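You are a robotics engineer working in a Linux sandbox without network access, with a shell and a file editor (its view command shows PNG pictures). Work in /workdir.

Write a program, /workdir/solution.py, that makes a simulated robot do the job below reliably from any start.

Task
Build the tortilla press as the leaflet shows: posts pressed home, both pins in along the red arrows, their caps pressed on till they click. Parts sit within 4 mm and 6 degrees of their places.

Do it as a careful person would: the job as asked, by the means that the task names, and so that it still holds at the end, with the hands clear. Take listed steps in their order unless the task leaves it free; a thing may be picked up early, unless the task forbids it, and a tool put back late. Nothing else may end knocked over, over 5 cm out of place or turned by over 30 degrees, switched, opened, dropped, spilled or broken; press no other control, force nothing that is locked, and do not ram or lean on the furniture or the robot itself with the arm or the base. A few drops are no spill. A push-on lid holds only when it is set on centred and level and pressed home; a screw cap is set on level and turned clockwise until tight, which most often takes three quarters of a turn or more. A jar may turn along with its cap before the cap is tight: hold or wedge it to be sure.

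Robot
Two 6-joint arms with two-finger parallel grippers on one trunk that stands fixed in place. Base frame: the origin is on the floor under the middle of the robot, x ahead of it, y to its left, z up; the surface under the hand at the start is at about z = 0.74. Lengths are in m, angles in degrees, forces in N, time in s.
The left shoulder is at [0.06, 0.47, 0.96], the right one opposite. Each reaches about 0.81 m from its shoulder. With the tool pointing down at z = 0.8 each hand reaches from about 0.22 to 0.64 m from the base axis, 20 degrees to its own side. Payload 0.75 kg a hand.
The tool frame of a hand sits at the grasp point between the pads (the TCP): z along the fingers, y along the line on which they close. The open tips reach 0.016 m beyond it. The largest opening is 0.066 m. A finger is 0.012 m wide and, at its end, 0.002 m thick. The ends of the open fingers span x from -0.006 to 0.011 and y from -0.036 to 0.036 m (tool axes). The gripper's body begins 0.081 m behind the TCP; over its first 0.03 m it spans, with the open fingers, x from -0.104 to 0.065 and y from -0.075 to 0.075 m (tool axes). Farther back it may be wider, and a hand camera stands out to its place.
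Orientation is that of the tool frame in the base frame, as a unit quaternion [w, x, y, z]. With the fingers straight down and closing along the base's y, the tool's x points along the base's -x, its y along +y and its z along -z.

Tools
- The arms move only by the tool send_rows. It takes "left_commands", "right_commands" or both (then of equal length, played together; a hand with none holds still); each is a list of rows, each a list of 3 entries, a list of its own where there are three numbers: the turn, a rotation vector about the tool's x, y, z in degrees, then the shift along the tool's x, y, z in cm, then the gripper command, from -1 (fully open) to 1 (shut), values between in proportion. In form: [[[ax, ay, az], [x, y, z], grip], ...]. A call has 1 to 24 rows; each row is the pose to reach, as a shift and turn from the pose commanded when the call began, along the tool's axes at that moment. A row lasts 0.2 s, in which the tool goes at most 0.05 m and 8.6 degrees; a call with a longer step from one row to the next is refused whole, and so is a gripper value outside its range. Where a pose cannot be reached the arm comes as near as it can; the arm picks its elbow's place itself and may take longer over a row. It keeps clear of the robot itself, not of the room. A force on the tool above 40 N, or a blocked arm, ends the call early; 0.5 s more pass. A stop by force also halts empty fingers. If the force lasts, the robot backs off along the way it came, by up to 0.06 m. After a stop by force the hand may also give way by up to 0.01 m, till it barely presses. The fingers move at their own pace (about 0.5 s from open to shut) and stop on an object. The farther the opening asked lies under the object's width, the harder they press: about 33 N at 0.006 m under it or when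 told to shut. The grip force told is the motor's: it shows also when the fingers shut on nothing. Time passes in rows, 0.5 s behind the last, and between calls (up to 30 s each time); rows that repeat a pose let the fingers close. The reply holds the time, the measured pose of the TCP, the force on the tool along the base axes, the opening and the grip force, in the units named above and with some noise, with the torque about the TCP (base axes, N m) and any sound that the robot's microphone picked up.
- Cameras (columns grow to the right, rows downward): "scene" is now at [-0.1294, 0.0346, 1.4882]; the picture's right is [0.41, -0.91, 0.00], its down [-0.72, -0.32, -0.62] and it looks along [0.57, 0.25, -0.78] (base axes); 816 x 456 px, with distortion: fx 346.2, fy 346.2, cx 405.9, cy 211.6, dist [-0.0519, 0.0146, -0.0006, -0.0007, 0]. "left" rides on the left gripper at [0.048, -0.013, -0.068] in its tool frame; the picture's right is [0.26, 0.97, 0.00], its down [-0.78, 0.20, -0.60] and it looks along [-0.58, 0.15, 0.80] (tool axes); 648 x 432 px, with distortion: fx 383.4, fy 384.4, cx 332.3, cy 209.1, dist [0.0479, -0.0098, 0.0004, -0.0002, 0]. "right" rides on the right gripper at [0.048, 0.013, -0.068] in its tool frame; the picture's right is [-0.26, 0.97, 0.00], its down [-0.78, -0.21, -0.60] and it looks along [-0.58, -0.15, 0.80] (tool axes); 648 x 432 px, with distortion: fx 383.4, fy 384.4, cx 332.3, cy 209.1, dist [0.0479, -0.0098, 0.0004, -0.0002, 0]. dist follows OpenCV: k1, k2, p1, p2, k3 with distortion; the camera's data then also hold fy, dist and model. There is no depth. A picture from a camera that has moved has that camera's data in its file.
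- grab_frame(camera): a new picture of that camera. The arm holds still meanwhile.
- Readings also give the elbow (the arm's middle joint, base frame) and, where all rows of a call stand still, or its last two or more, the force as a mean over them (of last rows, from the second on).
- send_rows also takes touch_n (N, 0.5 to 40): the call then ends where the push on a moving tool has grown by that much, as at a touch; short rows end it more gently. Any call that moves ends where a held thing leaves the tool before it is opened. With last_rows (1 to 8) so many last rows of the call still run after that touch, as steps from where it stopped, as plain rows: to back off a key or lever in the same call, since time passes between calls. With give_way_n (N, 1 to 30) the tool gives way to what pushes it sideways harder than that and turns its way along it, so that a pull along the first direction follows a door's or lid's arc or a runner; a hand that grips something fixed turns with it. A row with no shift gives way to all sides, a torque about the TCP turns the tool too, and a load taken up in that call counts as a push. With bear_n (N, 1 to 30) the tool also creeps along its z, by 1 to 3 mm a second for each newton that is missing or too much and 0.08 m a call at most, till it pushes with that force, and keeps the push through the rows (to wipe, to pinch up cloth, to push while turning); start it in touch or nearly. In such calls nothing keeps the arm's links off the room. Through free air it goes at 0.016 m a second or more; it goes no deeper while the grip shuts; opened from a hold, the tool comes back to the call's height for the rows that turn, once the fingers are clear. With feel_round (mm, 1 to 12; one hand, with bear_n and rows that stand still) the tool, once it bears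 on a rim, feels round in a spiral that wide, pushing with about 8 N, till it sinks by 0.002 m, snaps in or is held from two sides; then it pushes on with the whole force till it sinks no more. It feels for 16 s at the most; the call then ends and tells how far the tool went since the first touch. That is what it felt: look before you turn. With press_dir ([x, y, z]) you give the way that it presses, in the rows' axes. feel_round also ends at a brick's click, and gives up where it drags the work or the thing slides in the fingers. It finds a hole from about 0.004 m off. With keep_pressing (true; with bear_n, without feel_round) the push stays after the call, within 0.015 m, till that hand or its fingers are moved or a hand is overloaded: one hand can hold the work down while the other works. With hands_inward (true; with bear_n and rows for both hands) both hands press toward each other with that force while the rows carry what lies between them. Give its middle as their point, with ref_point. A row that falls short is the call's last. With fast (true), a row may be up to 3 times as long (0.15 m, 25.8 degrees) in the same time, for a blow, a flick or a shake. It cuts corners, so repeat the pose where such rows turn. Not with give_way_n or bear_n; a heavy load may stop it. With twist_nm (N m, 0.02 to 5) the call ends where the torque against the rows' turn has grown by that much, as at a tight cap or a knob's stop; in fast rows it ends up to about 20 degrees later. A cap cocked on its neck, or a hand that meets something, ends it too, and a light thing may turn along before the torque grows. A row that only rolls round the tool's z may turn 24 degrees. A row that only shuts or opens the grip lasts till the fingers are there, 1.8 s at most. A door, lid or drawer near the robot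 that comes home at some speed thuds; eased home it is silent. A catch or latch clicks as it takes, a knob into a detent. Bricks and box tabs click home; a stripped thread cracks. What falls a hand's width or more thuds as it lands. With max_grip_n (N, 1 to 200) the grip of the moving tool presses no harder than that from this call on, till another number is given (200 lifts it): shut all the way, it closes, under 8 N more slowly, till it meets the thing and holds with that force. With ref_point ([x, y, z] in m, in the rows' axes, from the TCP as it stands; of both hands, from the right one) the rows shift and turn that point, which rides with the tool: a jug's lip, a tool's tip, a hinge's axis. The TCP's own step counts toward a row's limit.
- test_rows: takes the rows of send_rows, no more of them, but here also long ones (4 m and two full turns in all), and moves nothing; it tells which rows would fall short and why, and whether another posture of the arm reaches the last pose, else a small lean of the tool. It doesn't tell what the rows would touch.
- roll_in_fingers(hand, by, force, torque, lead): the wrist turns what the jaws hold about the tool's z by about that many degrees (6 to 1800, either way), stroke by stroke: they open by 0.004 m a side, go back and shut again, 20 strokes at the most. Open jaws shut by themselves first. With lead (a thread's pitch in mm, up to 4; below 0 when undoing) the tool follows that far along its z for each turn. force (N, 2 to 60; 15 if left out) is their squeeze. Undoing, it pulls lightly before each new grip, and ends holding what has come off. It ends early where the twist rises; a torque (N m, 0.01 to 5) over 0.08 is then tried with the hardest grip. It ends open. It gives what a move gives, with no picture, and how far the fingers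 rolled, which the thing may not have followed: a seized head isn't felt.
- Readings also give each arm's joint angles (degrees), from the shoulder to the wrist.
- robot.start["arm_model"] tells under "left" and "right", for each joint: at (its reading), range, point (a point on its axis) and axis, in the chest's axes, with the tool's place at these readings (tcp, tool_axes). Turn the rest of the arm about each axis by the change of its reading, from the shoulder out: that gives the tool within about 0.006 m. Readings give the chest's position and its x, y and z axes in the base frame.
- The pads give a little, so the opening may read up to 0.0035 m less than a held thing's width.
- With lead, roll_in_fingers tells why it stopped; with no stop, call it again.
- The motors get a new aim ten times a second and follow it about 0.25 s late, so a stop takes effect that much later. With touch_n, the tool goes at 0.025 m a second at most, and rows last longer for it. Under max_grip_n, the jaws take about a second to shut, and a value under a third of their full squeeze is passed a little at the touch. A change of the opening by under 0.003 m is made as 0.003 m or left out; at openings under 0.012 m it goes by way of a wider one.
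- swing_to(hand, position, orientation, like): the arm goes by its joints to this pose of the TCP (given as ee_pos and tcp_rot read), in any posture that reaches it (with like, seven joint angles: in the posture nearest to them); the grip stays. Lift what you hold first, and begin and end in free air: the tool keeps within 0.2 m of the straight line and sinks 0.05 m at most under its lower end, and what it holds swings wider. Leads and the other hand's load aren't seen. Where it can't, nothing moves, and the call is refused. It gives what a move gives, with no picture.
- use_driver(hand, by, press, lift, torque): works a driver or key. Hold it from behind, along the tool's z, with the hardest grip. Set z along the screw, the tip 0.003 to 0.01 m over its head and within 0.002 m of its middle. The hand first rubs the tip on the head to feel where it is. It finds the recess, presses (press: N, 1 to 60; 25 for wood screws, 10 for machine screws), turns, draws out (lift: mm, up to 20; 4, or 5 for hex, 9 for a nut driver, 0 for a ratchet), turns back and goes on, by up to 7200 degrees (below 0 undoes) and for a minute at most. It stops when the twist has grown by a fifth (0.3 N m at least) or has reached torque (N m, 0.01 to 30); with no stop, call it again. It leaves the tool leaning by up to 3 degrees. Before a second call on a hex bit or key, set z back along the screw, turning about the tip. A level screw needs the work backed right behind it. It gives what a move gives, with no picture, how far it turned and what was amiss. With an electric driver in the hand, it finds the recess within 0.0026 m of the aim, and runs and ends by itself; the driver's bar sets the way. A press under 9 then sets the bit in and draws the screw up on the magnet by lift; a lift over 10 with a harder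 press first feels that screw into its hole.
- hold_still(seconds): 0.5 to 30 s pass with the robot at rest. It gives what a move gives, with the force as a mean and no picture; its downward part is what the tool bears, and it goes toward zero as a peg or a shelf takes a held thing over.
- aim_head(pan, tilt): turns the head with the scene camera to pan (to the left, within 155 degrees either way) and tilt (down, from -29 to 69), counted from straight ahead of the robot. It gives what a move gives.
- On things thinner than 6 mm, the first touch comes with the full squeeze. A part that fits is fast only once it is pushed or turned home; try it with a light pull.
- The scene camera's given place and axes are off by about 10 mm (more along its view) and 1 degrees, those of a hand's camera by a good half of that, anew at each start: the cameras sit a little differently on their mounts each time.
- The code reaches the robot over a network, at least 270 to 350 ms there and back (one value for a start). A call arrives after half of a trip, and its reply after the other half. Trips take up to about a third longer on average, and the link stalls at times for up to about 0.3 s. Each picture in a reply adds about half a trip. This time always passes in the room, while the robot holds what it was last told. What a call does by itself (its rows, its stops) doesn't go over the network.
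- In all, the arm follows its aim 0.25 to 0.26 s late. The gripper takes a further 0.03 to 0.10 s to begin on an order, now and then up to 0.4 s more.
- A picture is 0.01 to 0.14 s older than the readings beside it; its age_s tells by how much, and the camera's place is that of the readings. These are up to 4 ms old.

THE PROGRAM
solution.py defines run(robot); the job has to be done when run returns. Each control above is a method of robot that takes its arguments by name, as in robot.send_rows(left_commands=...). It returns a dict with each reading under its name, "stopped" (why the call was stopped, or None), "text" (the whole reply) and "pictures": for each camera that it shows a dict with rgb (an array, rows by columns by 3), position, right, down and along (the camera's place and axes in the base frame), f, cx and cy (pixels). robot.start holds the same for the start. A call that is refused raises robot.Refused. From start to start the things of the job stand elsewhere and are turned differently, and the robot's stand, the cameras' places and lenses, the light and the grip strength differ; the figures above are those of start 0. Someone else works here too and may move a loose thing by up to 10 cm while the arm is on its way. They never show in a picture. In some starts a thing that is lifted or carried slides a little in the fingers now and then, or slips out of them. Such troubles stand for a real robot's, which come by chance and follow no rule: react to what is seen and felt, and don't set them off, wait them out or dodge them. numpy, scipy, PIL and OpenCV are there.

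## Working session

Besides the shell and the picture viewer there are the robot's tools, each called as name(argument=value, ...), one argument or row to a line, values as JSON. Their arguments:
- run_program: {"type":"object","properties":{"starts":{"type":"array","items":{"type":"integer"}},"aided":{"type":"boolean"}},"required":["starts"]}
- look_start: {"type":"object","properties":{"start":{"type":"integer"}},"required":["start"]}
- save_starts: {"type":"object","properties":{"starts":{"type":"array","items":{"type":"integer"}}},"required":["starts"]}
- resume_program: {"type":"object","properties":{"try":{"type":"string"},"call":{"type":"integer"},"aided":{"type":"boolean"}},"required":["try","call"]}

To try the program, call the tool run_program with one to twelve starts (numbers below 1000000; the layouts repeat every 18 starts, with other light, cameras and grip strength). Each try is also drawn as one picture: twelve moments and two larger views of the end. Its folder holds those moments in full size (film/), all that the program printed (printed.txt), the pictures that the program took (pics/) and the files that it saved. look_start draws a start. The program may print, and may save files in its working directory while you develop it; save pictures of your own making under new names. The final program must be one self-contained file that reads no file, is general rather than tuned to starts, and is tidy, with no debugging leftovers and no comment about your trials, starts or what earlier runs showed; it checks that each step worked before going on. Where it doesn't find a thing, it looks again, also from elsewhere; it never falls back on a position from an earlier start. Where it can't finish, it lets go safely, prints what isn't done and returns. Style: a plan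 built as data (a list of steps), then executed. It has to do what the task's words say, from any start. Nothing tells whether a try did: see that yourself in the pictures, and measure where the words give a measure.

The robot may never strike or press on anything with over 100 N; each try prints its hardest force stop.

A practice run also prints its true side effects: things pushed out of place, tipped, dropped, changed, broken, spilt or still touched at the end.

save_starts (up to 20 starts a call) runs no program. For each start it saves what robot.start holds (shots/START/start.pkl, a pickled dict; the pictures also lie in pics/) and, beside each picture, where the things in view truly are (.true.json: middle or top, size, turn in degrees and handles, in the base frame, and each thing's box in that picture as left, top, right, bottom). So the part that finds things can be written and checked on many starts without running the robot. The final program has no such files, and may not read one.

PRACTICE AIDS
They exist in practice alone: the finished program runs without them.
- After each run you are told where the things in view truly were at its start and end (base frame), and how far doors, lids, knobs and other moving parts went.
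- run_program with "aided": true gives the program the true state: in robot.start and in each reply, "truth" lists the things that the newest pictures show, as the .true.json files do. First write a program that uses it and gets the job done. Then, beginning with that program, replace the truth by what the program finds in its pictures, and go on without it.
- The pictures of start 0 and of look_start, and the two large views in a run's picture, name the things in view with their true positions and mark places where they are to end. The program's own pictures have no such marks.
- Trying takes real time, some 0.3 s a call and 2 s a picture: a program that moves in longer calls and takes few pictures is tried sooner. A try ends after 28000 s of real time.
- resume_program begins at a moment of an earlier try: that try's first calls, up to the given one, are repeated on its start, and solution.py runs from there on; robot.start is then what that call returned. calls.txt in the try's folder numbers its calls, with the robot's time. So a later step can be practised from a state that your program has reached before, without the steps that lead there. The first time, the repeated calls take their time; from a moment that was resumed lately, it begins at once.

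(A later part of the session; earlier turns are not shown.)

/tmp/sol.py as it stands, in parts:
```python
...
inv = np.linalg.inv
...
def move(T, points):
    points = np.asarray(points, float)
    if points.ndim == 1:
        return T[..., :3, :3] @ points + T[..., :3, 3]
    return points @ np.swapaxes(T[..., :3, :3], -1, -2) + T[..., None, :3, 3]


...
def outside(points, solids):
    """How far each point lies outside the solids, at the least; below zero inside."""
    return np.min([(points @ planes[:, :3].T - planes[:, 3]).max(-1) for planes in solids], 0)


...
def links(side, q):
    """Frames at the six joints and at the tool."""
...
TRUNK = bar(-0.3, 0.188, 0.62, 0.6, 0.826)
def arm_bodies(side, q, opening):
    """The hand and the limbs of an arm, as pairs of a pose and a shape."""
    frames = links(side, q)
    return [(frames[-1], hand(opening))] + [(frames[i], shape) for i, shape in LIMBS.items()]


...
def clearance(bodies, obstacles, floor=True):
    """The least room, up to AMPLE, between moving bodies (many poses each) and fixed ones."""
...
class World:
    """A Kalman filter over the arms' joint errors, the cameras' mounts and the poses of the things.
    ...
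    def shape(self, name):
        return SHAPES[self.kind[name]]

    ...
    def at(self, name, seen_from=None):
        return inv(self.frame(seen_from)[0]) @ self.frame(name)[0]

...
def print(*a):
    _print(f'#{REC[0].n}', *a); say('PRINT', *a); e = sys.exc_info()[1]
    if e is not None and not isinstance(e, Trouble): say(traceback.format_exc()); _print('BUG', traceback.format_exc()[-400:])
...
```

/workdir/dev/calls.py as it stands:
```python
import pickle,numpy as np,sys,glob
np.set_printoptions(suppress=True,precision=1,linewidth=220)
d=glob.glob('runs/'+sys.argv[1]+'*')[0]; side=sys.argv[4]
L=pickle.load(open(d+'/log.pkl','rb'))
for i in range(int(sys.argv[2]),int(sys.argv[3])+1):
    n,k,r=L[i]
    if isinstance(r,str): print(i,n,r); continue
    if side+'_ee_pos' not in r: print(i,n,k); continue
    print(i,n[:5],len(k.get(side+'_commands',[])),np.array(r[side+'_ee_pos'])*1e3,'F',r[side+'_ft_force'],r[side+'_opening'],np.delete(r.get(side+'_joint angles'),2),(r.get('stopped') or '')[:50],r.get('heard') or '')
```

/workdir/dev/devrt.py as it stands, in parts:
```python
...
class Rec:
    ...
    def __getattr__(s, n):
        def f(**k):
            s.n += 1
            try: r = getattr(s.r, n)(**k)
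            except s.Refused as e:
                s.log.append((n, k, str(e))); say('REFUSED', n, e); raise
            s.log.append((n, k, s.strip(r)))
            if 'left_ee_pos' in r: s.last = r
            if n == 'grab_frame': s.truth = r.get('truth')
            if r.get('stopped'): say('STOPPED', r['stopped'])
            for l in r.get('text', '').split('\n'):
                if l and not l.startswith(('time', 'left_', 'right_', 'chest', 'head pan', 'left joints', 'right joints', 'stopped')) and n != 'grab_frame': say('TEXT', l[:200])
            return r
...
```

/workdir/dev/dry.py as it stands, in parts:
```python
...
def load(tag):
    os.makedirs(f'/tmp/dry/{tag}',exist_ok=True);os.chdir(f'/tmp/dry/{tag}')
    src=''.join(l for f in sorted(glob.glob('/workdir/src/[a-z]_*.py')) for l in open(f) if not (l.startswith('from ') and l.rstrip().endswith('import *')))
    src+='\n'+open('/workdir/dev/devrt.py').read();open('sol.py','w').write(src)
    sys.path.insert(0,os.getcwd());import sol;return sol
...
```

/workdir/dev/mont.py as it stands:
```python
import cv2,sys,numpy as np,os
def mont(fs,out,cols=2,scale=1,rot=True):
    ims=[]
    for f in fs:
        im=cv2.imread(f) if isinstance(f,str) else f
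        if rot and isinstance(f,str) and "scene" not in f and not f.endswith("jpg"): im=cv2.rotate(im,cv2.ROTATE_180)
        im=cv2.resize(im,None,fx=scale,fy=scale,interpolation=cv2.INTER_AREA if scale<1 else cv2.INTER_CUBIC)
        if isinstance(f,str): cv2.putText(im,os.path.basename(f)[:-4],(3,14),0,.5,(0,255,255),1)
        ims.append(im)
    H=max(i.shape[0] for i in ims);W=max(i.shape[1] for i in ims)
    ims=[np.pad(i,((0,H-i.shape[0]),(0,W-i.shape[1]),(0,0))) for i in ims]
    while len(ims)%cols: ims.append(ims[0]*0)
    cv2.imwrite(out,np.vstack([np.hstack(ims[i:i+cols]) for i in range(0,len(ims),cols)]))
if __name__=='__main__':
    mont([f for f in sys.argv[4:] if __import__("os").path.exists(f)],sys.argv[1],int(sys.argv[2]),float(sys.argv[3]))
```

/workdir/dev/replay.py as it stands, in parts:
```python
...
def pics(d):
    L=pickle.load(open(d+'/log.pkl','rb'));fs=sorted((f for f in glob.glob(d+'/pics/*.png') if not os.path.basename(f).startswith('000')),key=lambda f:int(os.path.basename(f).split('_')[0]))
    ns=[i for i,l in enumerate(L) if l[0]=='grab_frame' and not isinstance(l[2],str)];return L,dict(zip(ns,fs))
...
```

```bash
cd /workdir; grep -n '=====' runs/012_start62/log.txt; W=170 dev/lg 012_start62 240 345 'scene|unseen|< route|> confirm|> back_off|take_view True|post [12]: True|base: True' | head -90
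```

```text
1:#0    ======== 0 find the kit  t=0.0 cpu=1
75:#22   ======== 1 bring the base within reach  t=55.1 cpu=21
106:#37   ======== 2 first short post  t=83.2 cpu=22
217:#99   ======== 3 second short post  t=187.8 cpu=28
439:#161  ======== 4 first tall post  t=308.5 cpu=40
516:#201  ======== 5 second tall post  t=376.8 cpu=45
600:#242  ======== 6 plate  t=449.8 cpu=51
#242 < inspect out 0.1 aside 0.1 deg 0.2 [0.1 -0. 0.1 -0.1 0.1 -0.1] 
#242 ======== 6 plate t=449.8 cpu=51
#242 > begin plate[0. 0. 34.]
#242 > take_stock
#246 > centre_base 9
#246 > offer (plate) plate[0. 0. 34.] (left right)
#246 > bring (plate) plate[0. 0. 34.] (left right)
#246 < placings left plate 3.0 n 1 
#246 < placings right plate 0.2 n 11 
#246 > pick_for (plate) {left right}
#246 < picks left plate 0.6 n 10 
#246 < picks right plate inf n 0 
#246 > pick left plate G[-0. 6. 40. -110. 110. 30.] [555. 128. 740. 0. -0. -88.] [42. 42. 74. -29. 46. 61.]
#246 > close_on left plate G[-0. 6. 40. -110. 110. 30.] [42. 42. 74. -29. 46. 61.]
#250 left plate: True seen 274 sh 0.96 su 2 [0.9 -1.2 0. -0.3 0.1 -0.] err [-1.1 -3. 0.3]
#252 left plate: True seen 263 sh 0.82 su 1 [0.1 -0.4 0.5 -0.1 0. -0.1] err [-1.1 -3.1 0.3]
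#253 < settle 0.71 
#254 < hold left p [560.7 126.9 781.] F [2.6, -3.5, 0.5] op 0.0358 off [0.2 0. 0.1 -0. -0.1 -0.] 
#255 STOPPED stopped in row 7 (left hand): the arm was blocked; the commanded pose is now the measured one
#255 TEXT stops so far: 1
#256 left plate: True seen 192 sh 0.82 su 2 [0.4 0.6 -0.6 2.7 -0.6 0.] err [-1.8 -3.1 0.4]
#256 < placings left plate inf n 0 
#256 < picks left plate 0.1 n 10 
#256 < picks right plate inf n 0 
#256 < picks left plate 0.2 n 9 
#256 < picks right plate inf n 0 
#256 < by_table inf 
#256 < transfers inf 
#256 < picks left plate 0.1 n 10 
#256 < picks right plate inf n 0 
#256 < picks left plate 0.2 n 9 
#256 < picks right plate inf n 0 
#256 < by_table 3.24 
#256 < transfers 6.24 
#256 > set_down left plate [449. 440. 740. -0. -0. -90.] [6. 12. 130. -16. 12. 20.]
#257 TEXT stops so far: 1
#258 TEXT stops so far: 1
#259 TEXT stops so far: 1
#260 left plate: True seen 207 sh 0.83 su 1 [-0.2 -1.2 -5. 0.1 0.5 0.] err [-2.1 -2.8 0.5]
#261 TEXT stops so far: 1
#262 TEXT stops so far: 1
#262 > let_go left
#263 TEXT stops so far: 1
#263 < push [0. 0. 5.] left p [457.5 439.8 786.7] F [-0.5, 0.4, -0.3] op 0.0358 
#264 TEXT stops so far: 1
#265 TEXT stops so far: 1
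#266 TEXT stops so far: 1
#267 left plate: True seen 265 sh 0.97 su 1 [-0.1 0.3 0.3 -0.1 0.3 0.6] err [-2.2 -3. 0.]
#267 > pick_for (plate) {left right}
#267 < picks left plate 0.2 n 9 
#267 < picks right plate inf n 0 
#267 < picks left plate 0.2 n 9 
#267 < picks right plate inf n 0 
#267 < by_table inf 
#267 < transfers inf 
#267 > pick left plate G[-0. 11. 39. 127. -127. 0.] [450. 440. 740. 0. 0. -89.] [4. 20. 106. -0. 54. 5.]
#267 > close_on left plate G[-0. 11. 39. 127. -127. 0.] [4. 20. 106. -0. 54. 5.]
#268 TEXT stops so far: 1
#269 TEXT stops so far: 1
#270 left plate: True seen 295 sh 1.00 su 1 [-0.7 0.5 0.5 -0.1 0.2 0.] err [-1.9 -2.7 0.]
#271 TEXT stops so far: 1
#272 left plate: True seen 321 sh 0.94 su 2 [0.6 -0. 0.4 -0.1 -0. -0.] err [-1.8 -3. 0.]
#273 TEXT stops so far: 1
#274 TEXT stops so far: 1
#274 < settle 0.82 
#275 TEXT stops so far: 1
#275 < hold left p [460.5 440.4 780.] F [0.2, 1.7, 0.0] op 0.0358 off [-0.4 0. 0.6 0. 0.1 -0.] 
#276 TEXT stops so far: 1
#277 left plate: True seen 202 sh 0.93 su 0 [0.1 -0.1 0.8 0.2 -0.1 0.] err [-1.7 -3.2 -0.2]
#277 < placings left plate inf n 0 
#277 < picks left plate 0.1 n 10 
#277 < picks right plate inf n 0 
#277 < picks left plate 0.2 n 9 
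#277 < picks right plate inf n 0 
#277 < by_table inf 
#277 < transfers inf 
#277 < picks left plate 0.1 n 10 
#277 < picks right plate inf n 0 
#277 < by_table 1.066 
#277 < transfers 4.066 
#277 > set_down left plate [409. 440. 740. -0. -0. -90.] [5. 16. 117. -0. 47. 5.]
#278 TEXT stops so far: 1
#279 left plate: True seen 203 sh 0.95 su 0 [0. -0.2 0.2 0. -0.1 -0.] err [-1.4 -3.2 -0.3]
#280 TEXT stops so far: 1
#281 TEXT stops so far: 1
#281 > let_go left
#282 TEXT stops so far: 1
#282 < push [0. 0. 5.] left p [418.5 440.8 780.1] F [-2.0, -0.2, -1.6] op 0.0358 
#283 TEXT stops so far: 1
#284 TEXT stops so far: 1
```

```bash
cd /workdir; sed -i "s/'left joints', 'right joints', 'stopped')/'left joints', 'right joints', 'stopped', 'stops so far')/" dev/devrt.py; W=170 dev/lg 012_start62 22 99 'stops so far|scene|unseen|< route|> confirm|> back_off|take_view True|: True|settle|< push|< picks' | head -50; head -20 dev/top.py
```

```text
#22 ======== 1 bring the base within reach t=55.1 cpu=21
#22 > centre_base
#22 < best_slide 4.746 
#22 < best_slide 4.372 
#22 > slide_base [..] right G[-0. -111. 39. -116. 116. 20.] [59. 34. 86. -22. 53. 75.]
#22 > close_on right base G[-0. -111. 39. -116. 116. 20.] [59. 34. 86. -22. 53. 75.]
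#35 > take_stock
#37 < best_slide 4.555 
#37 < best_slide 4.555 
#37 ======== 2 first short post t=83.2 cpu=22
#37 > begin short post[-29. 112. 34.]
#37 > take_stock
#38 > centre_base 9
#38 > offer (short post 1 short post 2) short post[-29. 112. 34.] (left right)
#38 > bring (short post 1 short post 2) short post[-29. 112. 34.] (left right)
#38 < placings left short post 1 inf n 0 
#38 < placings right short post 1 0.3 n 34 
#38 > pick_for (short post 1 short post 2) {left right}
#38 < by_table 2.515 
#38 < by_air inf 
#38 < by_air inf 
#38 < transfers 5.515 
#38 > pick right short post 1 G[11. -0. 10. -110. -0. 143.] [489. -202. 750. 127. -1. 127.] [35. 33. 90. -12. 46. 44.]
#38 > close_on right short post 1 G[11. -0. 10. -110. -0. 143.] [35. 33. 90. -12. 46. 44.]
#45 < hold right p [498.8 -202.5 760.6] F [1.6, 2.4, 0.8] op 0.0348 off [0.6 -0. -0.1 -0. 0. 0.] 
#47 < placings right short post 1 inf n 0 
#47 < by_table 0.6961 
#47 < by_air inf 
#47 < transfers 3.696 
#47 > set_down right short post 1 [517. -428. 750. 47. -81. 47.] [9. 38. 85. -13. 68. 135.]
#52 > let_go right
#57 > pick_for (short post 1 short post 2) {left right}
#57 > pick right short post 1 G[10. 0. 34. -0. -135. -0.] [515. -429. 750. 47. -81. 46.] [-20. 29. 114. 65. 51. -129.]
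#57 > close_on right short post 1 G[10. 0. 34. -0. -135. -0.] [-20. 29. 114. 65. 51. -129.]
#66 < hold right p [497.1 -457.8 759.7] F [0.7, -1.6, -0.6] op 0.035 off [-0.1 0. -0.1 0. 0.1 -0.] 
#68 < placings right short post 1 0.3 n 1 
#71 < inspect out 72.9 aside 2.2 deg 1.0 [0.1 1.9 72.9 0.9 0.4 -0.2] 
#74 > enter right short post 1 short post[-29. 112. 34.] (left right)
#74 > line_up right short post 1 short post[-29. 112. 34.] 0.0235 (left right) [0. 0. 0.]
#76 < inspect out 28.0 aside 1.3 deg 0.3 [0.7 -1.1 28. -0.1 -0. 0.2] 
#83 < inspect out 23.3 aside 1.4 deg 0.4 [0.9 -1. 23.3 -0.1 -0.2 0.3] 
#87 < advance (0.011 0.5) met -0.0 out 9.9 aside 0.6 deg 0.1 [0.6 0. 9.9 0.1 0.1 -0.1] right p [528.9 -61.5 818.3] F [0.3, 1.2, -2.4] op 0.035 
#89 < inspect out 10.2 aside 0.4 deg 0.9 [0.6 -0.3 10.2 0.1 0.9 0.] 
#90 < advance (0) met 2.5 out 1.3 aside 1.3 deg 0.2 [-0.5 1.1 1.3 0.1 0.2 -0.1] right p [530. -60.7 809.5] F [4.8, 1.0, 2.5] op 0.035 
#91 TEXT heard: snap
#93 > finish first short post (left right) 0.003
#93 > let_go right base
#99 < inspect out 0.2 aside 0.1 deg 0.1 [-0. 0. 0.2 0.1 0.1 -0.1] 
#99 ======== 3 second short post t=187.8 cpu=28
#99 > begin short post[29. 112. 34.]
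import numpy as np,cv2
def top(S,b,f='/tmp/top.png',extra=()):
    im=np.full((700,1200,3),255,np.uint8);px=lambda p:np.rint(np.c_[600-p[:,1]*1000,850-p[:,0]*1000]).astype(np.int32)
    (x0,y0),(x1,y1)=b.table;cv2.polylines(im,[px(np.array([[x0,y0],[x1,y0],[x1,y1],[x0,y1]]))],True,(255,200,150),1)
    for T,sh in b.fixtures[:2]+[(b.world.at(n),b.world.shape(n)) for n in b.world.kind]+list(extra):
        for c in sh.corners+sh.marks: cv2.polylines(im,[cv2.convexHull(px(S.move(T,c)))],True,(0,0,0),1)
    for n in b.world.kind: cv2.putText(im,n,tuple(px(b.world.at(n)[None,:3,3])[0]),0,.4,(0,0,255))
    for s in S.SIDES:
        for r in (500,600,700): cv2.circle(im,tuple(px(S.shoulder(s)[None])[0]),r,(200,200,200),1)
    if f: cv2.imwrite(f,im)
    return im
```

View /workdir/runs/012_start62/film.png

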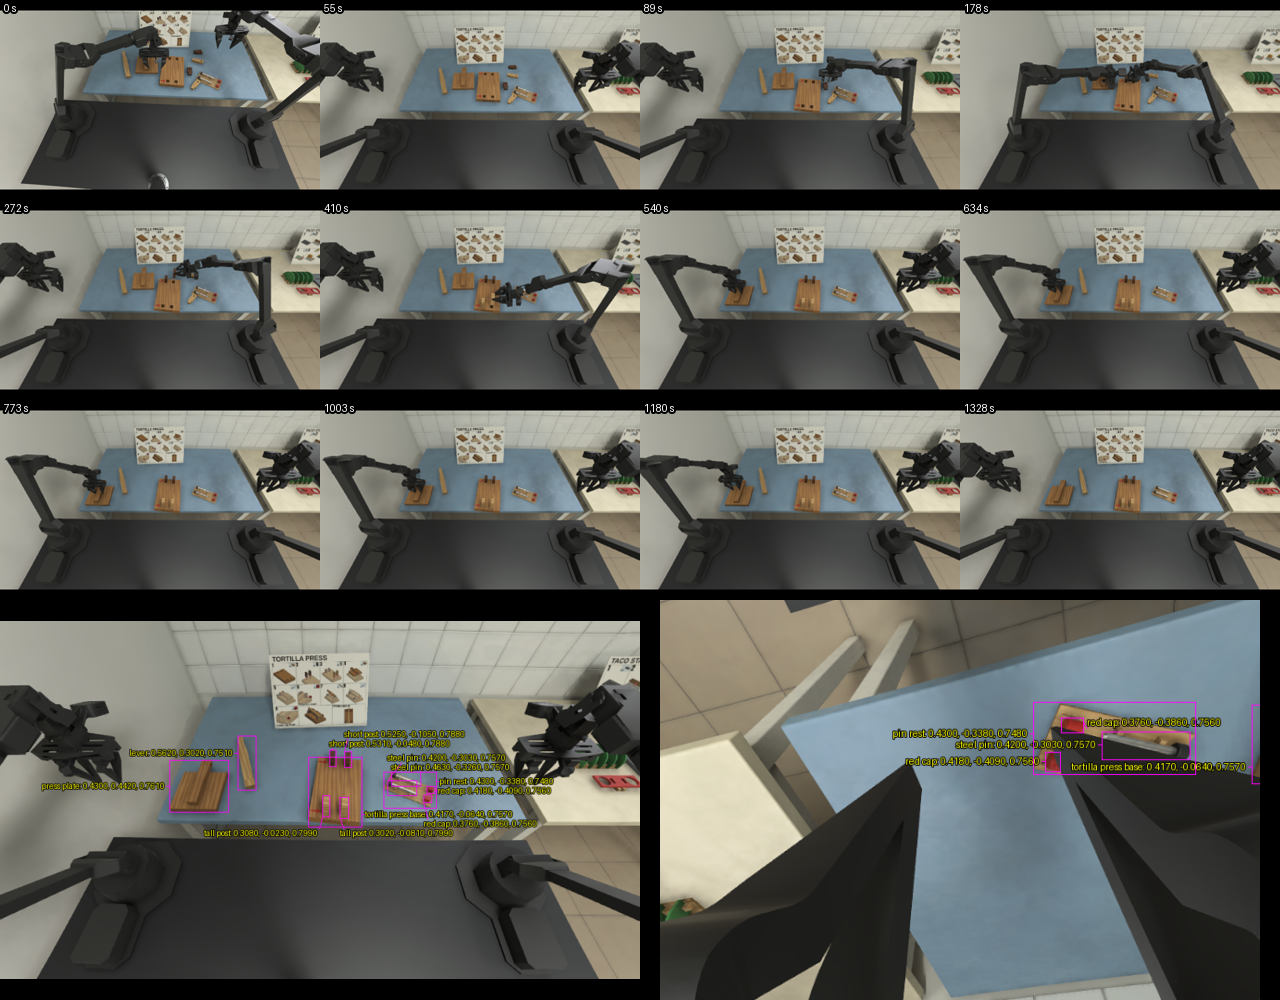

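```bash
cd /workdir; X='stops so far|scene|unseen|< route|> confirm|> back_off|take_view True|: True|settle|< push|< picks'; W=170 dev/lg 012_start52 19 110 "$X" | head -44; grep -H STOPPED runs/012_*/log.txt | grep -v start62 | cut -c10-170
```

```text
#19 ======== 1 bring the base within reach t=45.6 cpu=22
#19 > centre_base
#19 < best_slide 21.06 
#19 < best_slide 18 
#19 > set_aside tall post 2 (([399. 138. 740. -0. -0. 90.] .) ([396. 134. 740. -0. -0. 93.] .) ([394. 130. 740. 
#19 > pick_for (tall post 2) {left right}
#19 > pick left tall post 2 G[11. 0. 53. -0. -120. -0.] [245. -73. 750. -77. -64. -77.] [60. 31. 100. 38. 32. -70.]
#19 > close_on left tall post 2 G[11. 0. 53. -0. -120. -0.] [60. 31. 100. 38. 32. -70.]
#26 < hold left p [256.7 -22.6 761.2] F [1.4, -2.1, -0.1] op 0.0313 off [-0.2 -0. 0.3 0. 0. 0.] 
#28 < by_table 0.4047 
#28 > set_down left tall post 2 [612. 492. 750. 24. -88. 24.] [7. 31. 102. -40. 29. 70.]
#35 > let_go left
#40 < best_slide 17.34 
#40 < best_slide 17.34 
#40 > slide_base [..] left G[0. 107. 38. 127. 127. -0.] [55. 21. 105. -0. 54. 55.]
#40 > close_on left base G[0. 107. 38. 127. 127. -0.] [55. 21. 105. -0. 54. 55.]
#55 > take_stock
#57 < best_slide 14.14 
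#57 < best_slide 10.42 
#57 > set_aside short post 1 (([382. 100. 740. 0. -0. 104.] .) ([384. 98. 740. 0. -0. 103.] .) ([386. 96. 740. 
#57 > pick_for (short post 1) {left right}
#57 > pick left short post 1 G[11. 0. 31. -0. -120. -0.] [544. -36. 750. -34. -85. -34.] [47. 51. 60. -3. 39. 6.]
#57 > close_on left short post 1 G[11. 0. 31. -0. -120. -0.] [47. 51. 60. -3. 39. 6.]
#64 < hold left p [522.5 -14.4 761.8] F [1.1, -1.2, -0.1] op 0.0353 off [0.9 0. 0.8 0. 0.2 -0.] 
#66 < by_table inf 
#66 PRINT bring the base within reach: there is no room to set the short post aside
#66 > recover
#66 > centre_base
#66 < best_slide 14.14 
#66 < best_slide 14.14 
#66 ======== 2 first short post t=129.4 cpu=26
#66 > begin short post[29. 112. 34.]
#66 > take_stock
#67 > centre_base 9
#67 < best_slide 14.15 
#67 < best_slide 14.15 
#67 > offer (short post 1 short post 2) short post[29. 112. 34.] (left right)
#67 > bring (short post 1 short post 2) short post[29. 112. 34.] (left right)
#67 < placings left short post 1 0.2 n 38 
#67 < placings right short post 1 0.3 n 34 
#67 < placings left short post 1 inf n 0 
#67 < by_table inf 
#67 < by_air inf 
#67 < transfers inf 
start50/log.txt:#306    STOPPED stopped in row 5 (left hand): the held thing left the tool; the commanded pose is now the measured one
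start51/log.txt:#217       STOPPED stopped in row 6 (right hand): the held thing left the tool; the commanded pose is now the measured one
start52/log.txt:#147       STOPPED stopped in row 7 (right hand): the held thing left the tool; the commanded pose is now the measured one
start52/log.txt:#239       STOPPED stopped in row 6 (right hand): the held thing left the tool; the commanded pose is now the measured one
start52/log.txt:#508    STOPPED stopped in row 9 (left hand): the held thing left the tool; the commanded pose is now the measured one
start57/log.txt:#255  STOPPED stopped in row 5 (right hand): the force on the tool passed its limit at 43 N (the readings are from after the stop); the commanded
start57/log.txt:#256  STOPPED stopped in row 6 (right hand): the force on the tool passed its limit at 40 N (the readings are from after the stop); the commanded
start58/log.txt:#613  STOPPED stopped in row 6 (left hand): the force on the tool passed its limit at 40 N (the readings are from after the stop); the commanded 
start60/log.txt:#266  STOPPED stopped in row 5 (left hand): the force on the tool passed its limit at 44 N (the readings are from after the stop); the commanded 
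start60/log.txt:#267  STOPPED stopped in row 5 (left hand): the force on the tool passed its limit at 47 N (the readings are from after the stop); the commanded 
start60/log.txt:#268  STOPPED stopped in row 5 (left hand): the force on the tool passed its limit at 46 N (the readings are from after the stop); the commanded 
start65/log.txt:#612  STOPPED stopped in row 6 (left hand): the force on the tool passed its limit at 40 N (the readings are from after the stop); the commanded 
```

```bash
cd /workdir; X='stops so far|scene|unseen|< route|> confirm|> back_off|take_view True|: True|settle|< picks|TEXT stopped'; W=170 dev/lg 012_start57 244 290 "$X" | head -44; echo; W=170 dev/lg 012_start60 256 300 "$X" | head -44
```

```text
#244 < inspect out 24.0 aside 1.4 deg 0.1 [1.1 -0.8 24. 0. 0.1 -0.] 
#247 < advance (0.011 0.5) met -0.7 out 12.5 aside 1.2 deg 0.2 [1.3 -0.1 12.5 0. 0.1 0.1] right p [297.4 25. 815.3] F [-0.2, 1.1, -0.7] op 0.0351 
#249 < inspect out 12.4 aside 0.6 deg 1.4 [0.6 -0.6 12.4 0. 1.4 0.1] 
#250 < advance (0) met 9.1 out 7.5 aside 1.0 deg 0.6 [-0.4 0.7 7.5 0.4 0.4 -0.2] right p [298.3 26.4 810.5] F [-2.0, -5.8, 9.1] op 0.0351 
#251 < push [0. -0. 8.] right p [297.7 25.7 809.2] F [2.3, 4.5, 6.5] op 0.0351 
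#252 < push [0. -0. 14.] right p [297.7 25.3 808.7] F [1.9, 7.1, 12.6] op 0.0351 
#253 < push [0. -0. 20.] right p [297.6 25. 807.9] F [4.9, 10.4, 19.6] op 0.0351 
#254 < push [0. -0. 26.] right p [297.8 24.8 807.9] F [4.8, 10.5, 30.5] op 0.0351 
#255 STOPPED stopped in row 5 (right hand): the force on the tool passed its limit at 43 N (the readings are from after the stop); the commanded pose is now the measured 
#255 < push [0. -0. 32.] right p [297.1 25.1 806.8] F [1.1, 1.9, 2.8] op 0.0351 
#256 STOPPED stopped in row 6 (right hand): the force on the tool passed its limit at 40 N (the readings are from after the stop); the commanded pose is now the measured 
#256 < push [0. -0. 37.] right p [296.9 24.4 805.8] F [0.7, 2.1, 1.1] op 0.0351 
#257 < push [0. 0. 0.] right p [297.1 24.5 805.9] F [-0.1, -1.3, -2.5] op 0.0351 
#257 > finish second short post (left right) 0.0005
#257 > let_go right base
#258 < push [0. 0. 0.] right p [297.1 24.6 806.1] F [-0.2, -0.3, -2.6] op 0.0351 
#263 < inspect out 0.9 aside 0.1 deg 0.3 [-0. -0.1 0.9 0.1 0.2 -0.] 
#263 PRINT second short post: the short post is 0.9 mm short of its place and 0.1 mm aside
#263 > recover
#263 > begin short post[29. 112. 34.]
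#263 > take_stock
#266 > regrip short post 1 short post[29. 112. 34.] (left right)
#266 > close_on left short post 1 G[-7. -0. 38. 178. 0. 24.] [56. 24. 94. 12. 51. 135.]
#274 < hold left p [299.8 44.4 813.1] F [2.0, -2.3, 0.8] op 0.0352 off [-0.1 0. 0. 0. -0.4 -0.] 
#276 > enter left short post 1 short post[29. 112. 34.] (right left)
#277 < advance (0) met 0.8 out 0.6 aside 1.3 deg 0.2 [-0.1 1.2 0.6 0.1 -0.1 0.] left p [300. 44.5 812.8] F [-1.7, 3.5, 0.8] op 0.0352 
#278 < push [0. -0. 8.] left p [299.9 44.6 812.7] F [3.1, -2.4, 5.5] op 0.0352 
#279 < push [0. -0. 14.] left p [299.8 44.7 812.6] F [3.3, -3.3, 11.7] op 0.0352 
#280 TEXT heard: snap
#280 < push [0. -0. 20.] left p [298.6 44.8 811.5] F [3.7, -4.5, 19.0] op 0.0351 
#281 < push [0. -0. 26.] left p [298.5 44.8 811.5] F [-0.6, -0.6, 21.5] op 0.0351 
#282 < push [0. 0. 0.] left p [298.6 44.8 811.4] F [0.4, -1.5, -0.3] op 0.0351 
#282 > finish second short post (right left) 0.003
#282 > let_go left base
#283 < push [0. 0. 0.] left p [298.6 44.8 811.4] F [-0.4, -1.3, 0.9] op 0.0351 
#288 < inspect out 0.1 aside 0.1 deg 0.3 [-0.1 -0. 0.1 -0. -0. -0.3] 
#288 ======== 4 first tall post t=528.2 cpu=67
#288 > begin tall post[29. -112. 34.]
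#288 > take_stock

#259 < advance (0.011 0.5) met -0.0 out 10.2 aside 0.8 deg 0.1 [0.6 0.4 10.2 0. -0.1 -0.1] left p [284.3 90.7 833.5] F [0.3, 1.2, -1.3] op 0.0312 
#261 < inspect out 11.9 aside 0.6 deg 0.7 [0.1 -0.4 11.9 -0.1 -0.7 -0.1] 
#262 < advance (0) met 16.8 out 4.5 aside 2.1 deg 0.4 [2.1 -0.6 4.5 0.3 0.1 0.3] left p [285.5 92.1 827.5] F [-3.6, 11.9, 16.8] op 0.0312 
#263 < push [-0. -0. 8.] left p [285.1 91.6 826.5] F [1.0, 1.9, 13.4] op 0.0312 
#264 < push [-0. -0. 14.] left p [284.9 91.5 826.1] F [1.3, 1.4, 21.2] op 0.0312 
#265 < push [-0. -0. 20.] left p [284.1 91.1 825.1] F [0.4, -2.2, 27.4] op 0.0312 
#266 STOPPED stopped in row 5 (left hand): the force on the tool passed its limit at 44 N (the readings are from after the stop); the commanded pose is now the measured o
#266 < push [-0. -0. 26.] left p [284.1 90.7 825.3] F [-1.0, 1.8, 2.5] op 0.0312 
#267 STOPPED stopped in row 5 (left hand): the force on the tool passed its limit at 47 N (the readings are from after the stop); the commanded pose is now the measured o
#267 < push [-0. -0. 32.] left p [283.9 90.7 825.] F [0.3, 0.8, 4.3] op 0.0312 
#268 STOPPED stopped in row 5 (left hand): the force on the tool passed its limit at 46 N (the readings are from after the stop); the commanded pose is now the measured o
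#268 < push [-0. -0. 37.] left p [284. 90.3 824.6] F [0.0, 2.4, 3.4] op 0.0311 
#269 < push [0. 0. 0.] left p [284.1 90.5 824.7] F [-0.5, -0.1, -0.8] op 0.0311 
#269 > finish second tall post (right left) 0.0005
#269 > let_go left base
#270 < push [0. 0. 0.] left p [284.3 90.6 824.8] F [0.3, -1.3, -2.8] op 0.0311 
#275 < inspect out 1.7 aside 0.2 deg 0.2 [0.1 -0.2 1.7 0. 0.2 -0.1] 
#275 PRINT second tall post: the tall post is 1.7 mm short of its place and 0.2 mm aside
#275 > recover
#275 > begin tall post[-29. -112. 34.]
#275 > take_stock
#278 > regrip tall post 2 tall post[-29. -112. 34.] (left right)
#278 > close_on left tall post 2 G[10. 0. 56. -0. -135. -0.] [42. 10. 126. 73. 36. 68.]
#286 < hold left p [284.9 90. 832.] F [-0.1, 0.6, -0.3] op 0.0313 off [-0.5 -0. 0.6 -0. -0.3 -0.] 
#287 > enter left tall post 2 tall post[-29. -112. 34.] (right left)
#288 < advance (0) met 2.9 out 1.3 aside 1.1 deg 0.3 [-0.8 -0.6 1.3 -0.2 0.3 0.] left p [284.9 89.5 831.6] F [0.0, -0.6, 2.9] op 0.0313 
#289 < push [-0. -0. 8.] left p [284.6 90.1 831.4] F [0.1, -2.2, 6.9] op 0.0313 
#290 TEXT heard: snap
#290 < push [-0. -0. 14.] left p [284.3 90.4 830.6] F [3.2, -4.0, 11.5] op 0.0312 
#291 < push [-0. -0. 20.] left p [284.3 90.6 830.5] F [1.2, -5.7, 18.4] op 0.0312 
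#292 < push [0. 0. 0.] left p [284.1 90.3 830.6] F [-1.2, -2.6, -0.1] op 0.0312 
#292 > finish second tall post (right left) 0.003
#292 > let_go left base
#293 < push [0. 0. 0.] left p [284.1 90.3 830.6] F [1.5, -2.1, 0.9] op 0.0312 
#298 < inspect out 0.4 aside 0.2 deg 0.1 [0.1 -0.1 0.4 -0.1 0. 0.] 
#298 ======== 6 plate t=553.5 cpu=57
#298 > begin plate[0. 0. 34.]
#298 > take_stock
```

```bash
cd /workdir; X='stops so far|scene|unseen|< route|> confirm|> back_off|take_view True|: True|settle|< picks|TEXT stopped'; W=200 dev/lg 012_start54 585 650 "$X" | head -50; echo; W=200 dev/lg 012_start58 606 616 "$X" | head -44
```

```text
#588 < hold right p [498.1 -30.1 836.2] F [1.5, 2.1, -1.1] op 0.0209 off [-0.1 -0. 0.5 -0. 0.3 -0.] 
#589 < advance (0 2) met 10.1 out 1.9 aside 1.0 deg 0.1 [-1.9 -0.5 -0.6 -0. 0.1 -0.1] right p [498.9 -29.1 836.3] F [-8.2, -10.3, 2.2] op 0.0205 
#589 > enter left cap 2 cap[42. -112. 87.] (left right)
#589 > line_up left cap 2 cap[42. -112. 87.] 0.0185 (left right) [0. 0. 0.]
#591 < inspect out 18.1 aside 3.3 deg 0.9 [18.1 -1.2 3.1 -0. 0.9 -0.1] 
#595 < advance (0.006 0.5) met -0.4 out 6.8 aside 0.7 deg 0.2 [6.8 0.4 -0.6 -0. 0.1 0.1] left p [497.7 97.5 827.2] F [0.5, -0.4, -0.8] op 0.0209 
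#597 < inspect out 5.2 aside 0.9 deg 0.2 [5.2 -0.2 0.9 -0. 0.2 0.1] 
#598 < advance (0.002) met 3.0 out 2.9 aside 0.6 deg 0.1 [2.9 0.6 0.1 0. 0. 0.1] left p [497.5 93.9 827.8] F [-2.7, 2.9, -1.1] op 0.0209 
#599 < push [-0. 8. -0.] left p [497. 92.4 828.] F [-1.4, 9.4, -1.4] op 0.0209 | [0. -8. 0.] right p [499.1 -28.6 836.] F [-0.9, -10.9, -0.3] op 0.0205 
#600 < push [-0. 14. -0.] left p [497.3 92.3 828.4] F [-5.7, 18.8, 0.5] op 0.0209 | [0. -14. 0.] right p [499.2 -28.8 836.] F [-1.8, -18.1, -0.7] op 0.0205 
#601 < push [-1. 20. -0.] left p [497.5 92.3 828.5] F [-4.5, 26.3, -1.1] op 0.0209 | [1. -20. 0.] right p [499.2 -28.8 836.2] F [1.6, -23.0, -1.9] op 0.0205 
#602 < push [-1. 26. -0.] left p [497.5 92.3 828.4] F [1.2, 25.6, -2.2] op 0.0209 | [1. -26. 0.] right p [499.3 -28.5 836.5] F [3.8, -23.6, -2.7] op 0.0205 
#603 < push [-1. 32. -0.] left p [497.9 92.3 828.5] F [-0.4, 28.2, -3.5] op 0.0209 | [1. -32. 0.] right p [499.2 -28.2 837.] F [-0.6, -29.2, -3.3] op 0.0205 
#604 < push [-1. 37. -0.] left p [497.9 92.3 828.5] F [-4.0, 32.1, -3.8] op 0.0209 | [1. -37. 0.] right p [499. -27.8 837.4] F [1.4, -31.4, -3.8] op 0.0205 
#605 < push [0. 0. 0.] left p [498. 91.9 828.6] F [-2.6, 2.0, -0.9] op 0.0209 | [0. 0. 0.] right p [498.9 -27.7 837.1] F [-6.1, -3.9, -1.4] op 0.0205 
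#605 PRINT lever cap: the cap did not click
#605 > recover
#605 > let_go right base
#606 < push [0. 0. 0.] right p [498.9 -27.7 837.1] F [-2.7, -2.6, -2.0] op 0.0205 
#609 > let_go left base
#610 < push [0. 0. 0.] left p [498.1 91.7 828.9] F [-1.3, 1.7, -1.9] op 0.0209 
#613 > begin cap[42. -112. 87.] (left)
#613 > take_stock
#616 > regrip cap 2 cap[42. -112. 87.] (left)
#616 > close_on left cap 2 G[23. 0. 0. -0. -105. -0.] [21. 41. 101. 106. 62. 5.]
#623 < hold left p [496.6 91.5 827.9] F [-0.9, 0.2, 0.3] op 0.0209 off [-0.6 -0. 0.3 -0. 0.2 0.] 
#625 > regrip pin 1 pin[-39. -112. 87.] (right)
#625 > close_on right pin 1 G[-16. 0. 7. 0. 105. 0.] [28. 45. 93. -68. -58. -9.]
#634 < hold right p [495.9 -30.3 832.8] F [-2.5, -1.3, -0.3] op 0.0205 off [1.7 -0. -0. -0. 0.2 -0.] 
#635 < advance (0 2) met 4.4 out 1.6 aside 1.1 deg 0.2 [-1.6 -0.7 0.2 0. -0.1 -0.2] right p [494.9 -29.3 834.1] F [0.3, -4.4, -1.6] op 0.0205 
#635 > enter left cap 2 cap[42. -112. 87.] (left right)
#636 < advance (0.002) met -0.0 out 0.8 aside 0.9 deg 0.0 [0.8 0.6 0.7 -0. 0. 0.] left p [496.6 92.8 828.6] F [1.3, -0.4, -0.4] op 0.0209 
#637 < push [-0. 8. -0.] left p [496.3 92.5 828.8] F [-2.2, 9.6, -0.1] op 0.0209 | [0. -8. 0.] right p [494.6 -28.8 834.3] F [0.9, -9.5, -1.5] op 0.0205 
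#638 < push [-0. 14. -0.] left p [496.5 92.5 829.] F [-5.2, 18.9, 0.8] op 0.0209 | [0. -14. 0.] right p [494.7 -28.7 834.3] F [-0.4, -17.7, -0.9] op 0.0205 
#639 < push [-1. 20. -0.] left p [496.8 92.6 828.8] F [-1.3, 24.3, -0.7] op 0.0209 | [1. -20. 0.] right p [494.9 -28.7 834.4] F [-5.5, -26.3, 0.0] op 0.0205 
#640 < push [-1. 26. -0.] left p [497.1 92.6 829.] F [-2.9, 28.5, 0.7] op 0.0209 | [1. -26. 0.] right p [495. -28.7 834.5] F [-1.3, -28.2, -1.2] op 0.0205 
#641 TEXT heard: snap
#641 < push [-1. 32. -0.] left p [496.7 91.7 829.5] F [-4.1, 29.1, -2.1] op 0.0209 | [1. -32. 0.] right p [495. -28.3 834.8] F [-1.0, -30.0, -3.3] op 0.0205 
#642 < push [-1. 37. -0.] left p [496.8 91.8 829.3] F [-0.7, 31.9, -3.8] op 0.0209 | [1. -37. 0.] right p [495.1 -28.3 834.7] F [-0.3, -32.2, -4.4] op 0.0205 
#643 < push [0. 0. 0.] left p [496.9 91.3 829.5] F [0.8, -1.3, -0.9] op 0.0209 | [0. 0. 0.] right p [494.6 -28.2 834.2] F [2.4, 2.2, -2.5] op 0.0205 
#643 > let_go left base
#644 < push [0. 0. 0.] left p [496.8 91.3 829.5] F [-1.8, 0.5, 0.6] op 0.0209 
#647 > push_home right pin 1 pin[-39. -112. 87.]
#648 < advance (-0.001 2) met 5.5 out 0.3 aside 0.6 deg 0.1 [-0.3 -0.3 -0.2 0. -0.1 -0.1] right p [494.8 -27.9 833.5] F [-3.2, -5.6, 0.9] op 0.0205 
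#648 > let_go right base
#649 < push [0. 0. 0.] right p [494.9 -28. 833.6] F [0.0, -0.2, -1.3] op 0.0205 

#606 right plate: False seen 117 sh 0.51 su 4 [0.8 0.3 -0.2 0.1 0.2 0.3] err [1.3 -2.6 -0.1]
#606 right tall post 2: False seen 108 sh 0.41 su 1 [0.2 0.2 0.4 -0.1 -0.1 0.1] err [0.1 -1.3 -0.1]
#606 < inspect out 9.6 aside 0.8 deg 0.1 [9.6 0.8 0.1 0. -0.1 0.] 
#607 < advance (0.002) met 3.5 out 4.2 aside 1.5 deg 0.4 [4.2 -0.8 -1.3 -0. -0.4 -0.2] right p [276.9 -117.5 840.7] F [-1.8, -3.4, -0.6] op 0.0208 
#608 < push [-1. -8. -0.] right p [276.8 -117.2 841.4] F [-5.1, -7.0, -5.6] op 0.0208 | [1. 8. 0.] left p [278.8 -0.1 831.2] F [-0.6, 9.0, 0.8] op 0.0205 
#609 < push [-1. -14. -0.] right p [277.1 -116.9 841.4] F [-0.7, -12.7, -2.2] op 0.0208 | [1. 14. 0.] left p [278.8 -0.2 831.3] F [1.7, 15.5, -0.3] op 0.0205 
#610 < push [-1. -20. -0.] right p [277.9 -116.2 841.3] F [-0.7, -20.2, -0.8] op 0.0208 | [1. 20. 0.] left p [278.8 -0.8 831.3] F [1.0, 22.8, -1.6] op 0.0205 
#611 < push [-2. -26. -0.] right p [276.7 -115.1 841.4] F [-3.3, -25.3, -2.2] op 0.0205 | [2. 26. 0.] left p [277.5 -1.8 831.5] F [1.4, 26.2, -0.3] op 0.0205 
#612 TEXT heard: snap
#612 < push [-2. -32. -0.] right p [276.5 -110.6 843.] F [-6.8, -30.3, -5.8] op 0.0205 | [2. 32. 0.] left p [276. -4.6 831.9] F [2.7, 29.0, -3.7] op 0.0205 
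#613 STOPPED stopped in row 6 (left hand): the force on the tool passed its limit at 40 N (the readings are from after the stop); the commanded pose is now the measured one
#613 < push [-3. -37. -0.] right p [276.5 -110.2 842.8] F [-0.1, 1.4, -2.7] op 0.0205 | [3. 37. 0.] left p [275.9 -5.3 831.6] F [0.3, 0.6, -0.2] op 0.0205 
#614 < push [0. 0. 0.] right p [276.5 -110.2 842.8] F [0.3, -0.3, 0.4] op 0.0205 | [0. 0. 0.] left p [275.9 -5.1 831.7] F [0.8, -3.3, -0.5] op 0.0205 
#614 > let_go right base
#615 < push [0. 0. 0.] right p [276.4 -110.1 842.8] F [-1.3, -3.0, 1.3] op 0.0205 
```

```bash
cd /workdir; X='stops so far|scene|unseen|> confirm|> back_off|take_view True|: True|settle|< picks|TEXT stopped'; W=170 dev/lg 012_start57 195 244 "$X" | grep -E 'pick|hold|route|placings' | tail -8; python3 dev/calls.py 012_start57 247 257 right; W=170 dev/lg 012_start60 225 259 "$X" | grep -E 'pick|hold|route|placings' | tail -8;  python3 dev/calls.py 012_start60 259 269 left; python3 dev/mont.py /tmp/a.png 2 1.0 $(python3 - <<'E'
import sys; sys.path.insert(0,'/workdir/dev')
from replay import pics
for d,ns in (('57',(248,249)),('60',(260,261))):
    L,P=pics(f'/workdir/runs/012_start{d}')
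    print(*[P[n] for n in ns])
E
)
```

```text
#200 < route left 1 [42. 17. 120. 63. 41. -49.] 
#215 < route left 1 [44. 5. 121. 52. 45. 10.] 
#237 < route left 1 [68. 6. 113. -1. 45. 30.] 
247 send_ 6 [294.6  33.8 829.2] F [-0.2, 1.1, -0.7] 0.0351 [ 54.5  38.8 110.1 133.9  45.   21.4]  
248 grab_frame {'camera': 'left'}
249 grab_frame {'camera': 'right'}
250 send_ 6 [295.3  35.6 824.5] F [-2.0, -5.8, 9.1] 0.0351 [ 54.8  39.3 109.5 134.2  43.8  21.1]  
251 send_ 6 [294.6  34.9 823.1] F [2.3, 4.5, 6.5] 0.0351 [ 54.8  39.3 109.4 133.6  43.4  21.5]  
252 send_ 6 [294.6  34.6 822.6] F [1.9, 7.1, 12.6] 0.0351 [ 54.8  39.2 109.4 133.4  43.1  21.7]  
253 send_ 6 [294.5  34.4 821.7] F [4.9, 10.4, 19.6] 0.0351 [ 54.9  39.2 109.4 133.3  42.7  21.7]  
254 send_ 6 [294.7  34.2 821.7] F [4.8, 10.5, 30.5] 0.0351 [ 54.9  39.2 109.5 133.4  42.6  21.4]  
255 send_ 6 [294.   34.6 820.6] F [1.1, 1.9, 2.8] 0.0351 [ 55.   39.2 109.5 133.4  42.4  21.5] stopped in row 5 (right hand): the force on the to 
256 send_ 6 [293.8  33.9 819.5] F [0.7, 2.1, 1.1] 0.0351 [ 55.   39.2 109.5 133.   42.1  21.8] stopped in row 6 (right hand): the force on the to 
257 send_ 6 [294.   34.1 819.6] F [-0.1, -1.3, -2.5] 0.0351 [ 55.   39.2 109.4 133.   42.   21.7]  
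#225 < hold left p [354.7 256.2 760.5] F [2.4, -3.2, -0.1] op 0.0312 off [-0. 0. 0. -0. -0.2 -0.] 
#227 < placings left tall post 2 0.2 n 1 
#227 < route left 2 [38. 24. 131. 115. 63. 22.] 
#232 < route right 1 [42. 29. 118. -62. -43. -90.] 
#250 < route right 1 [42. 30. 102. -93. -44. -84.] 
259 send_ 6 [290.3  91.9 834.3] F [0.3, 1.2, -1.3] 0.0312 [ 37.3  36.1 128.9 120.5  69.5  11.2]  
260 grab_frame {'camera': 'right'}
261 grab_frame {'camera': 'left'}
262 send_ 6 [291.5  93.4 828.3] F [-3.6, 11.9, 16.8] 0.0312 [ 37.   38.  128.6 121.1  71.2  10.1]  
263 send_ 6 [291.1  92.8 827.3] F [1.0, 1.9, 13.4] 0.0312 [ 37.1  37.9 128.6 121.2  70.8  10.1]  
264 send_ 6 [290.9  92.7 826.9] F [1.3, 1.4, 21.2] 0.0312 [ 37.1  37.9 128.6 121.1  70.7  10. ]  
265 send_ 6 [290.1  92.3 825.9] F [0.4, -2.2, 27.4] 0.0312 [ 37.3  37.8 128.5 121.1  70.1   9.9]  
266 send_ 6 [290.1  92.  826.1] F [-1.0, 1.8, 2.5] 0.0312 [ 37.4  37.8 128.5 121.2  70.1  10. ] stopped in row 5 (left hand): the force on the too 
267 send_ 6 [289.9  91.9 825.8] F [0.3, 0.8, 4.3] 0.0312 [ 37.4  37.8 128.5 121.2  69.9   9.9] stopped in row 5 (left hand): the force on the too 
268 send_ 6 [290.   91.5 825.4] F [0.0, 2.4, 3.4] 0.0311 [ 37.5  37.7 128.5 121.2  69.8   9.9] stopped in row 5 (left hand): the force on the too 
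269 send_ 6 [290.1  91.7 825.5] F [-0.5, -0.1, -0.8] 0.0311 [ 37.4  37.7 128.5 121.   69.8  10. ]  
```

View /tmp/a.png

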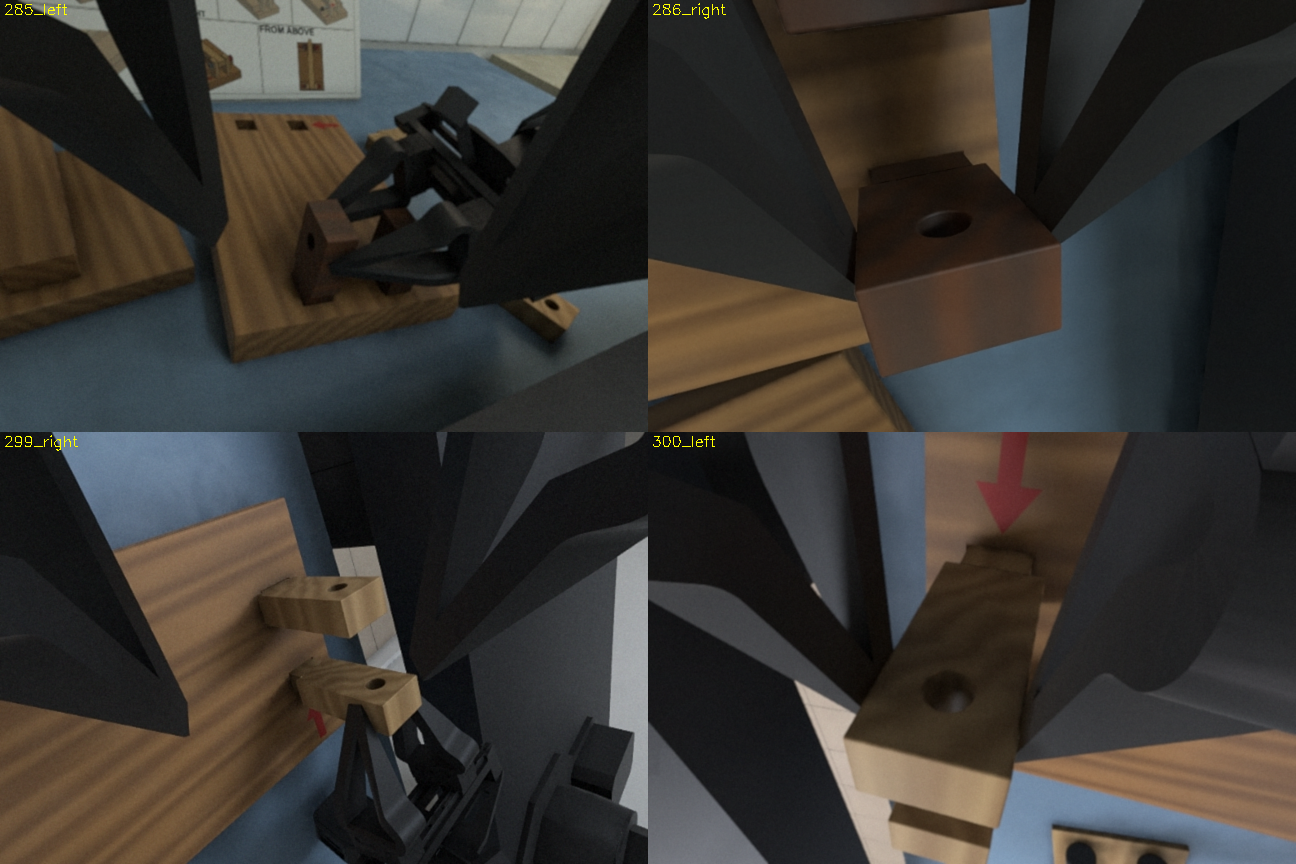

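```bash
cd /workdir; cat > /tmp/c.py <<'E'
import sys,pickle,glob; sys.path.insert(0,'src')
from l_job import *
np.set_printoptions(suppress=True,precision=3,linewidth=150)
for d,st,side,q in (('57','04','right',[54.9,39.2,109.4,133.3,42.7,21.7]),('60','06','left',[37.1,37.9,128.6,121.1,70.7,10.])):
    i,n,D=pickle.load(open(glob.glob(f'runs/012_start{d}/state{st}*')[0],'rb'))
    w=World(); w.__dict__.update(D['world']); off=w.offsets[side]; q=np.array(q)+off
    print(d,'offsets',off)
    F=links(side,q)
    for k in (2,3,6): print(' frame',k,F[k][:3,3],'x',F[k][:3,0],'z',F[k][:3,2])
    for (T,s),nm in zip(arm_bodies(side,q,0.035),('hand','upper','fore')):
        P=move(T,s.skin); o=outside(P,TRUNK.solids); print(' ',nm,'low',P[P[:,2].argmin()],'trunk',round(o.min(),3),P[o.argmin()],inv(T)[:3,:3]@P[o.argmin()]+inv(T)[:3,3])
        for name in w.kind:
            c=clearance([(T[None],s)],[(w.at(name),w.shape(name))],False)[0]
            if c<0.03: print('    ',name,round(c,4))
E
python3 /tmp/c.py
```

```text
57 offsets [ 0.411 -0.457  0.932  1.424 -4.78   1.806]
 frame 2 [ 0.193 -0.277  1.156] x [ 0.292  0.423 -0.858] z [0.488 0.705 0.514]
 frame 3 [ 0.281 -0.15   0.899] x [ 0.292  0.423 -0.858] z [ 0.241 -0.901 -0.362]
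 frame 6 [0.298 0.027 0.808] x [0.03  0.454 0.891] z [ 0.083  0.887 -0.454]
  hand low [ 0.253 -0.089  0.752] trunk 0.025 [ 0.213 -0.081  0.827] [-0.035 -0.075 -0.111]
     base 0.0045
     tall post 2 0.0049
     short post 1 -0.0007
     short post 2 0.0039
  upper low [ 0.147 -0.424  0.981] trunk 0.155 [ 0.147 -0.424  0.981] [ 0.08  -0.045 -0.04 ]
  fore low [ 0.306 -0.188  0.86 ] trunk 0.049 [ 0.237 -0.141  0.86 ] [ 0.325  0.042 -0.035]
60 offsets [ 0.417 -0.028 -0.043 -1.041  0.187  1.13 ]
 frame 2 [0.244 0.329 1.16 ] x [ 0.186 -0.143 -0.972] z [ 0.771 -0.592  0.235]
 frame 3 [0.299 0.286 0.868] x [ 0.186 -0.143 -0.972] z [ 0.141  0.983 -0.118]
 frame 6 [0.285 0.091 0.827] x [-0.03  -0.206  0.978] z [-0.072 -0.976 -0.207]
  hand low [0.259 0.194 0.741] trunk 0.028 [0.216 0.174 0.854] [ 0.012  0.075 -0.081]
     tall post 2 0.0012
  upper low [0.101 0.382 0.982] trunk 0.156 [0.101 0.382 0.982] [ 0.08  -0.045 -0.04 ]
  fore low [0.252 0.27  0.836] trunk 0.055 [0.243 0.276 0.879] [ 0.281 -0.042 -0.035]
```

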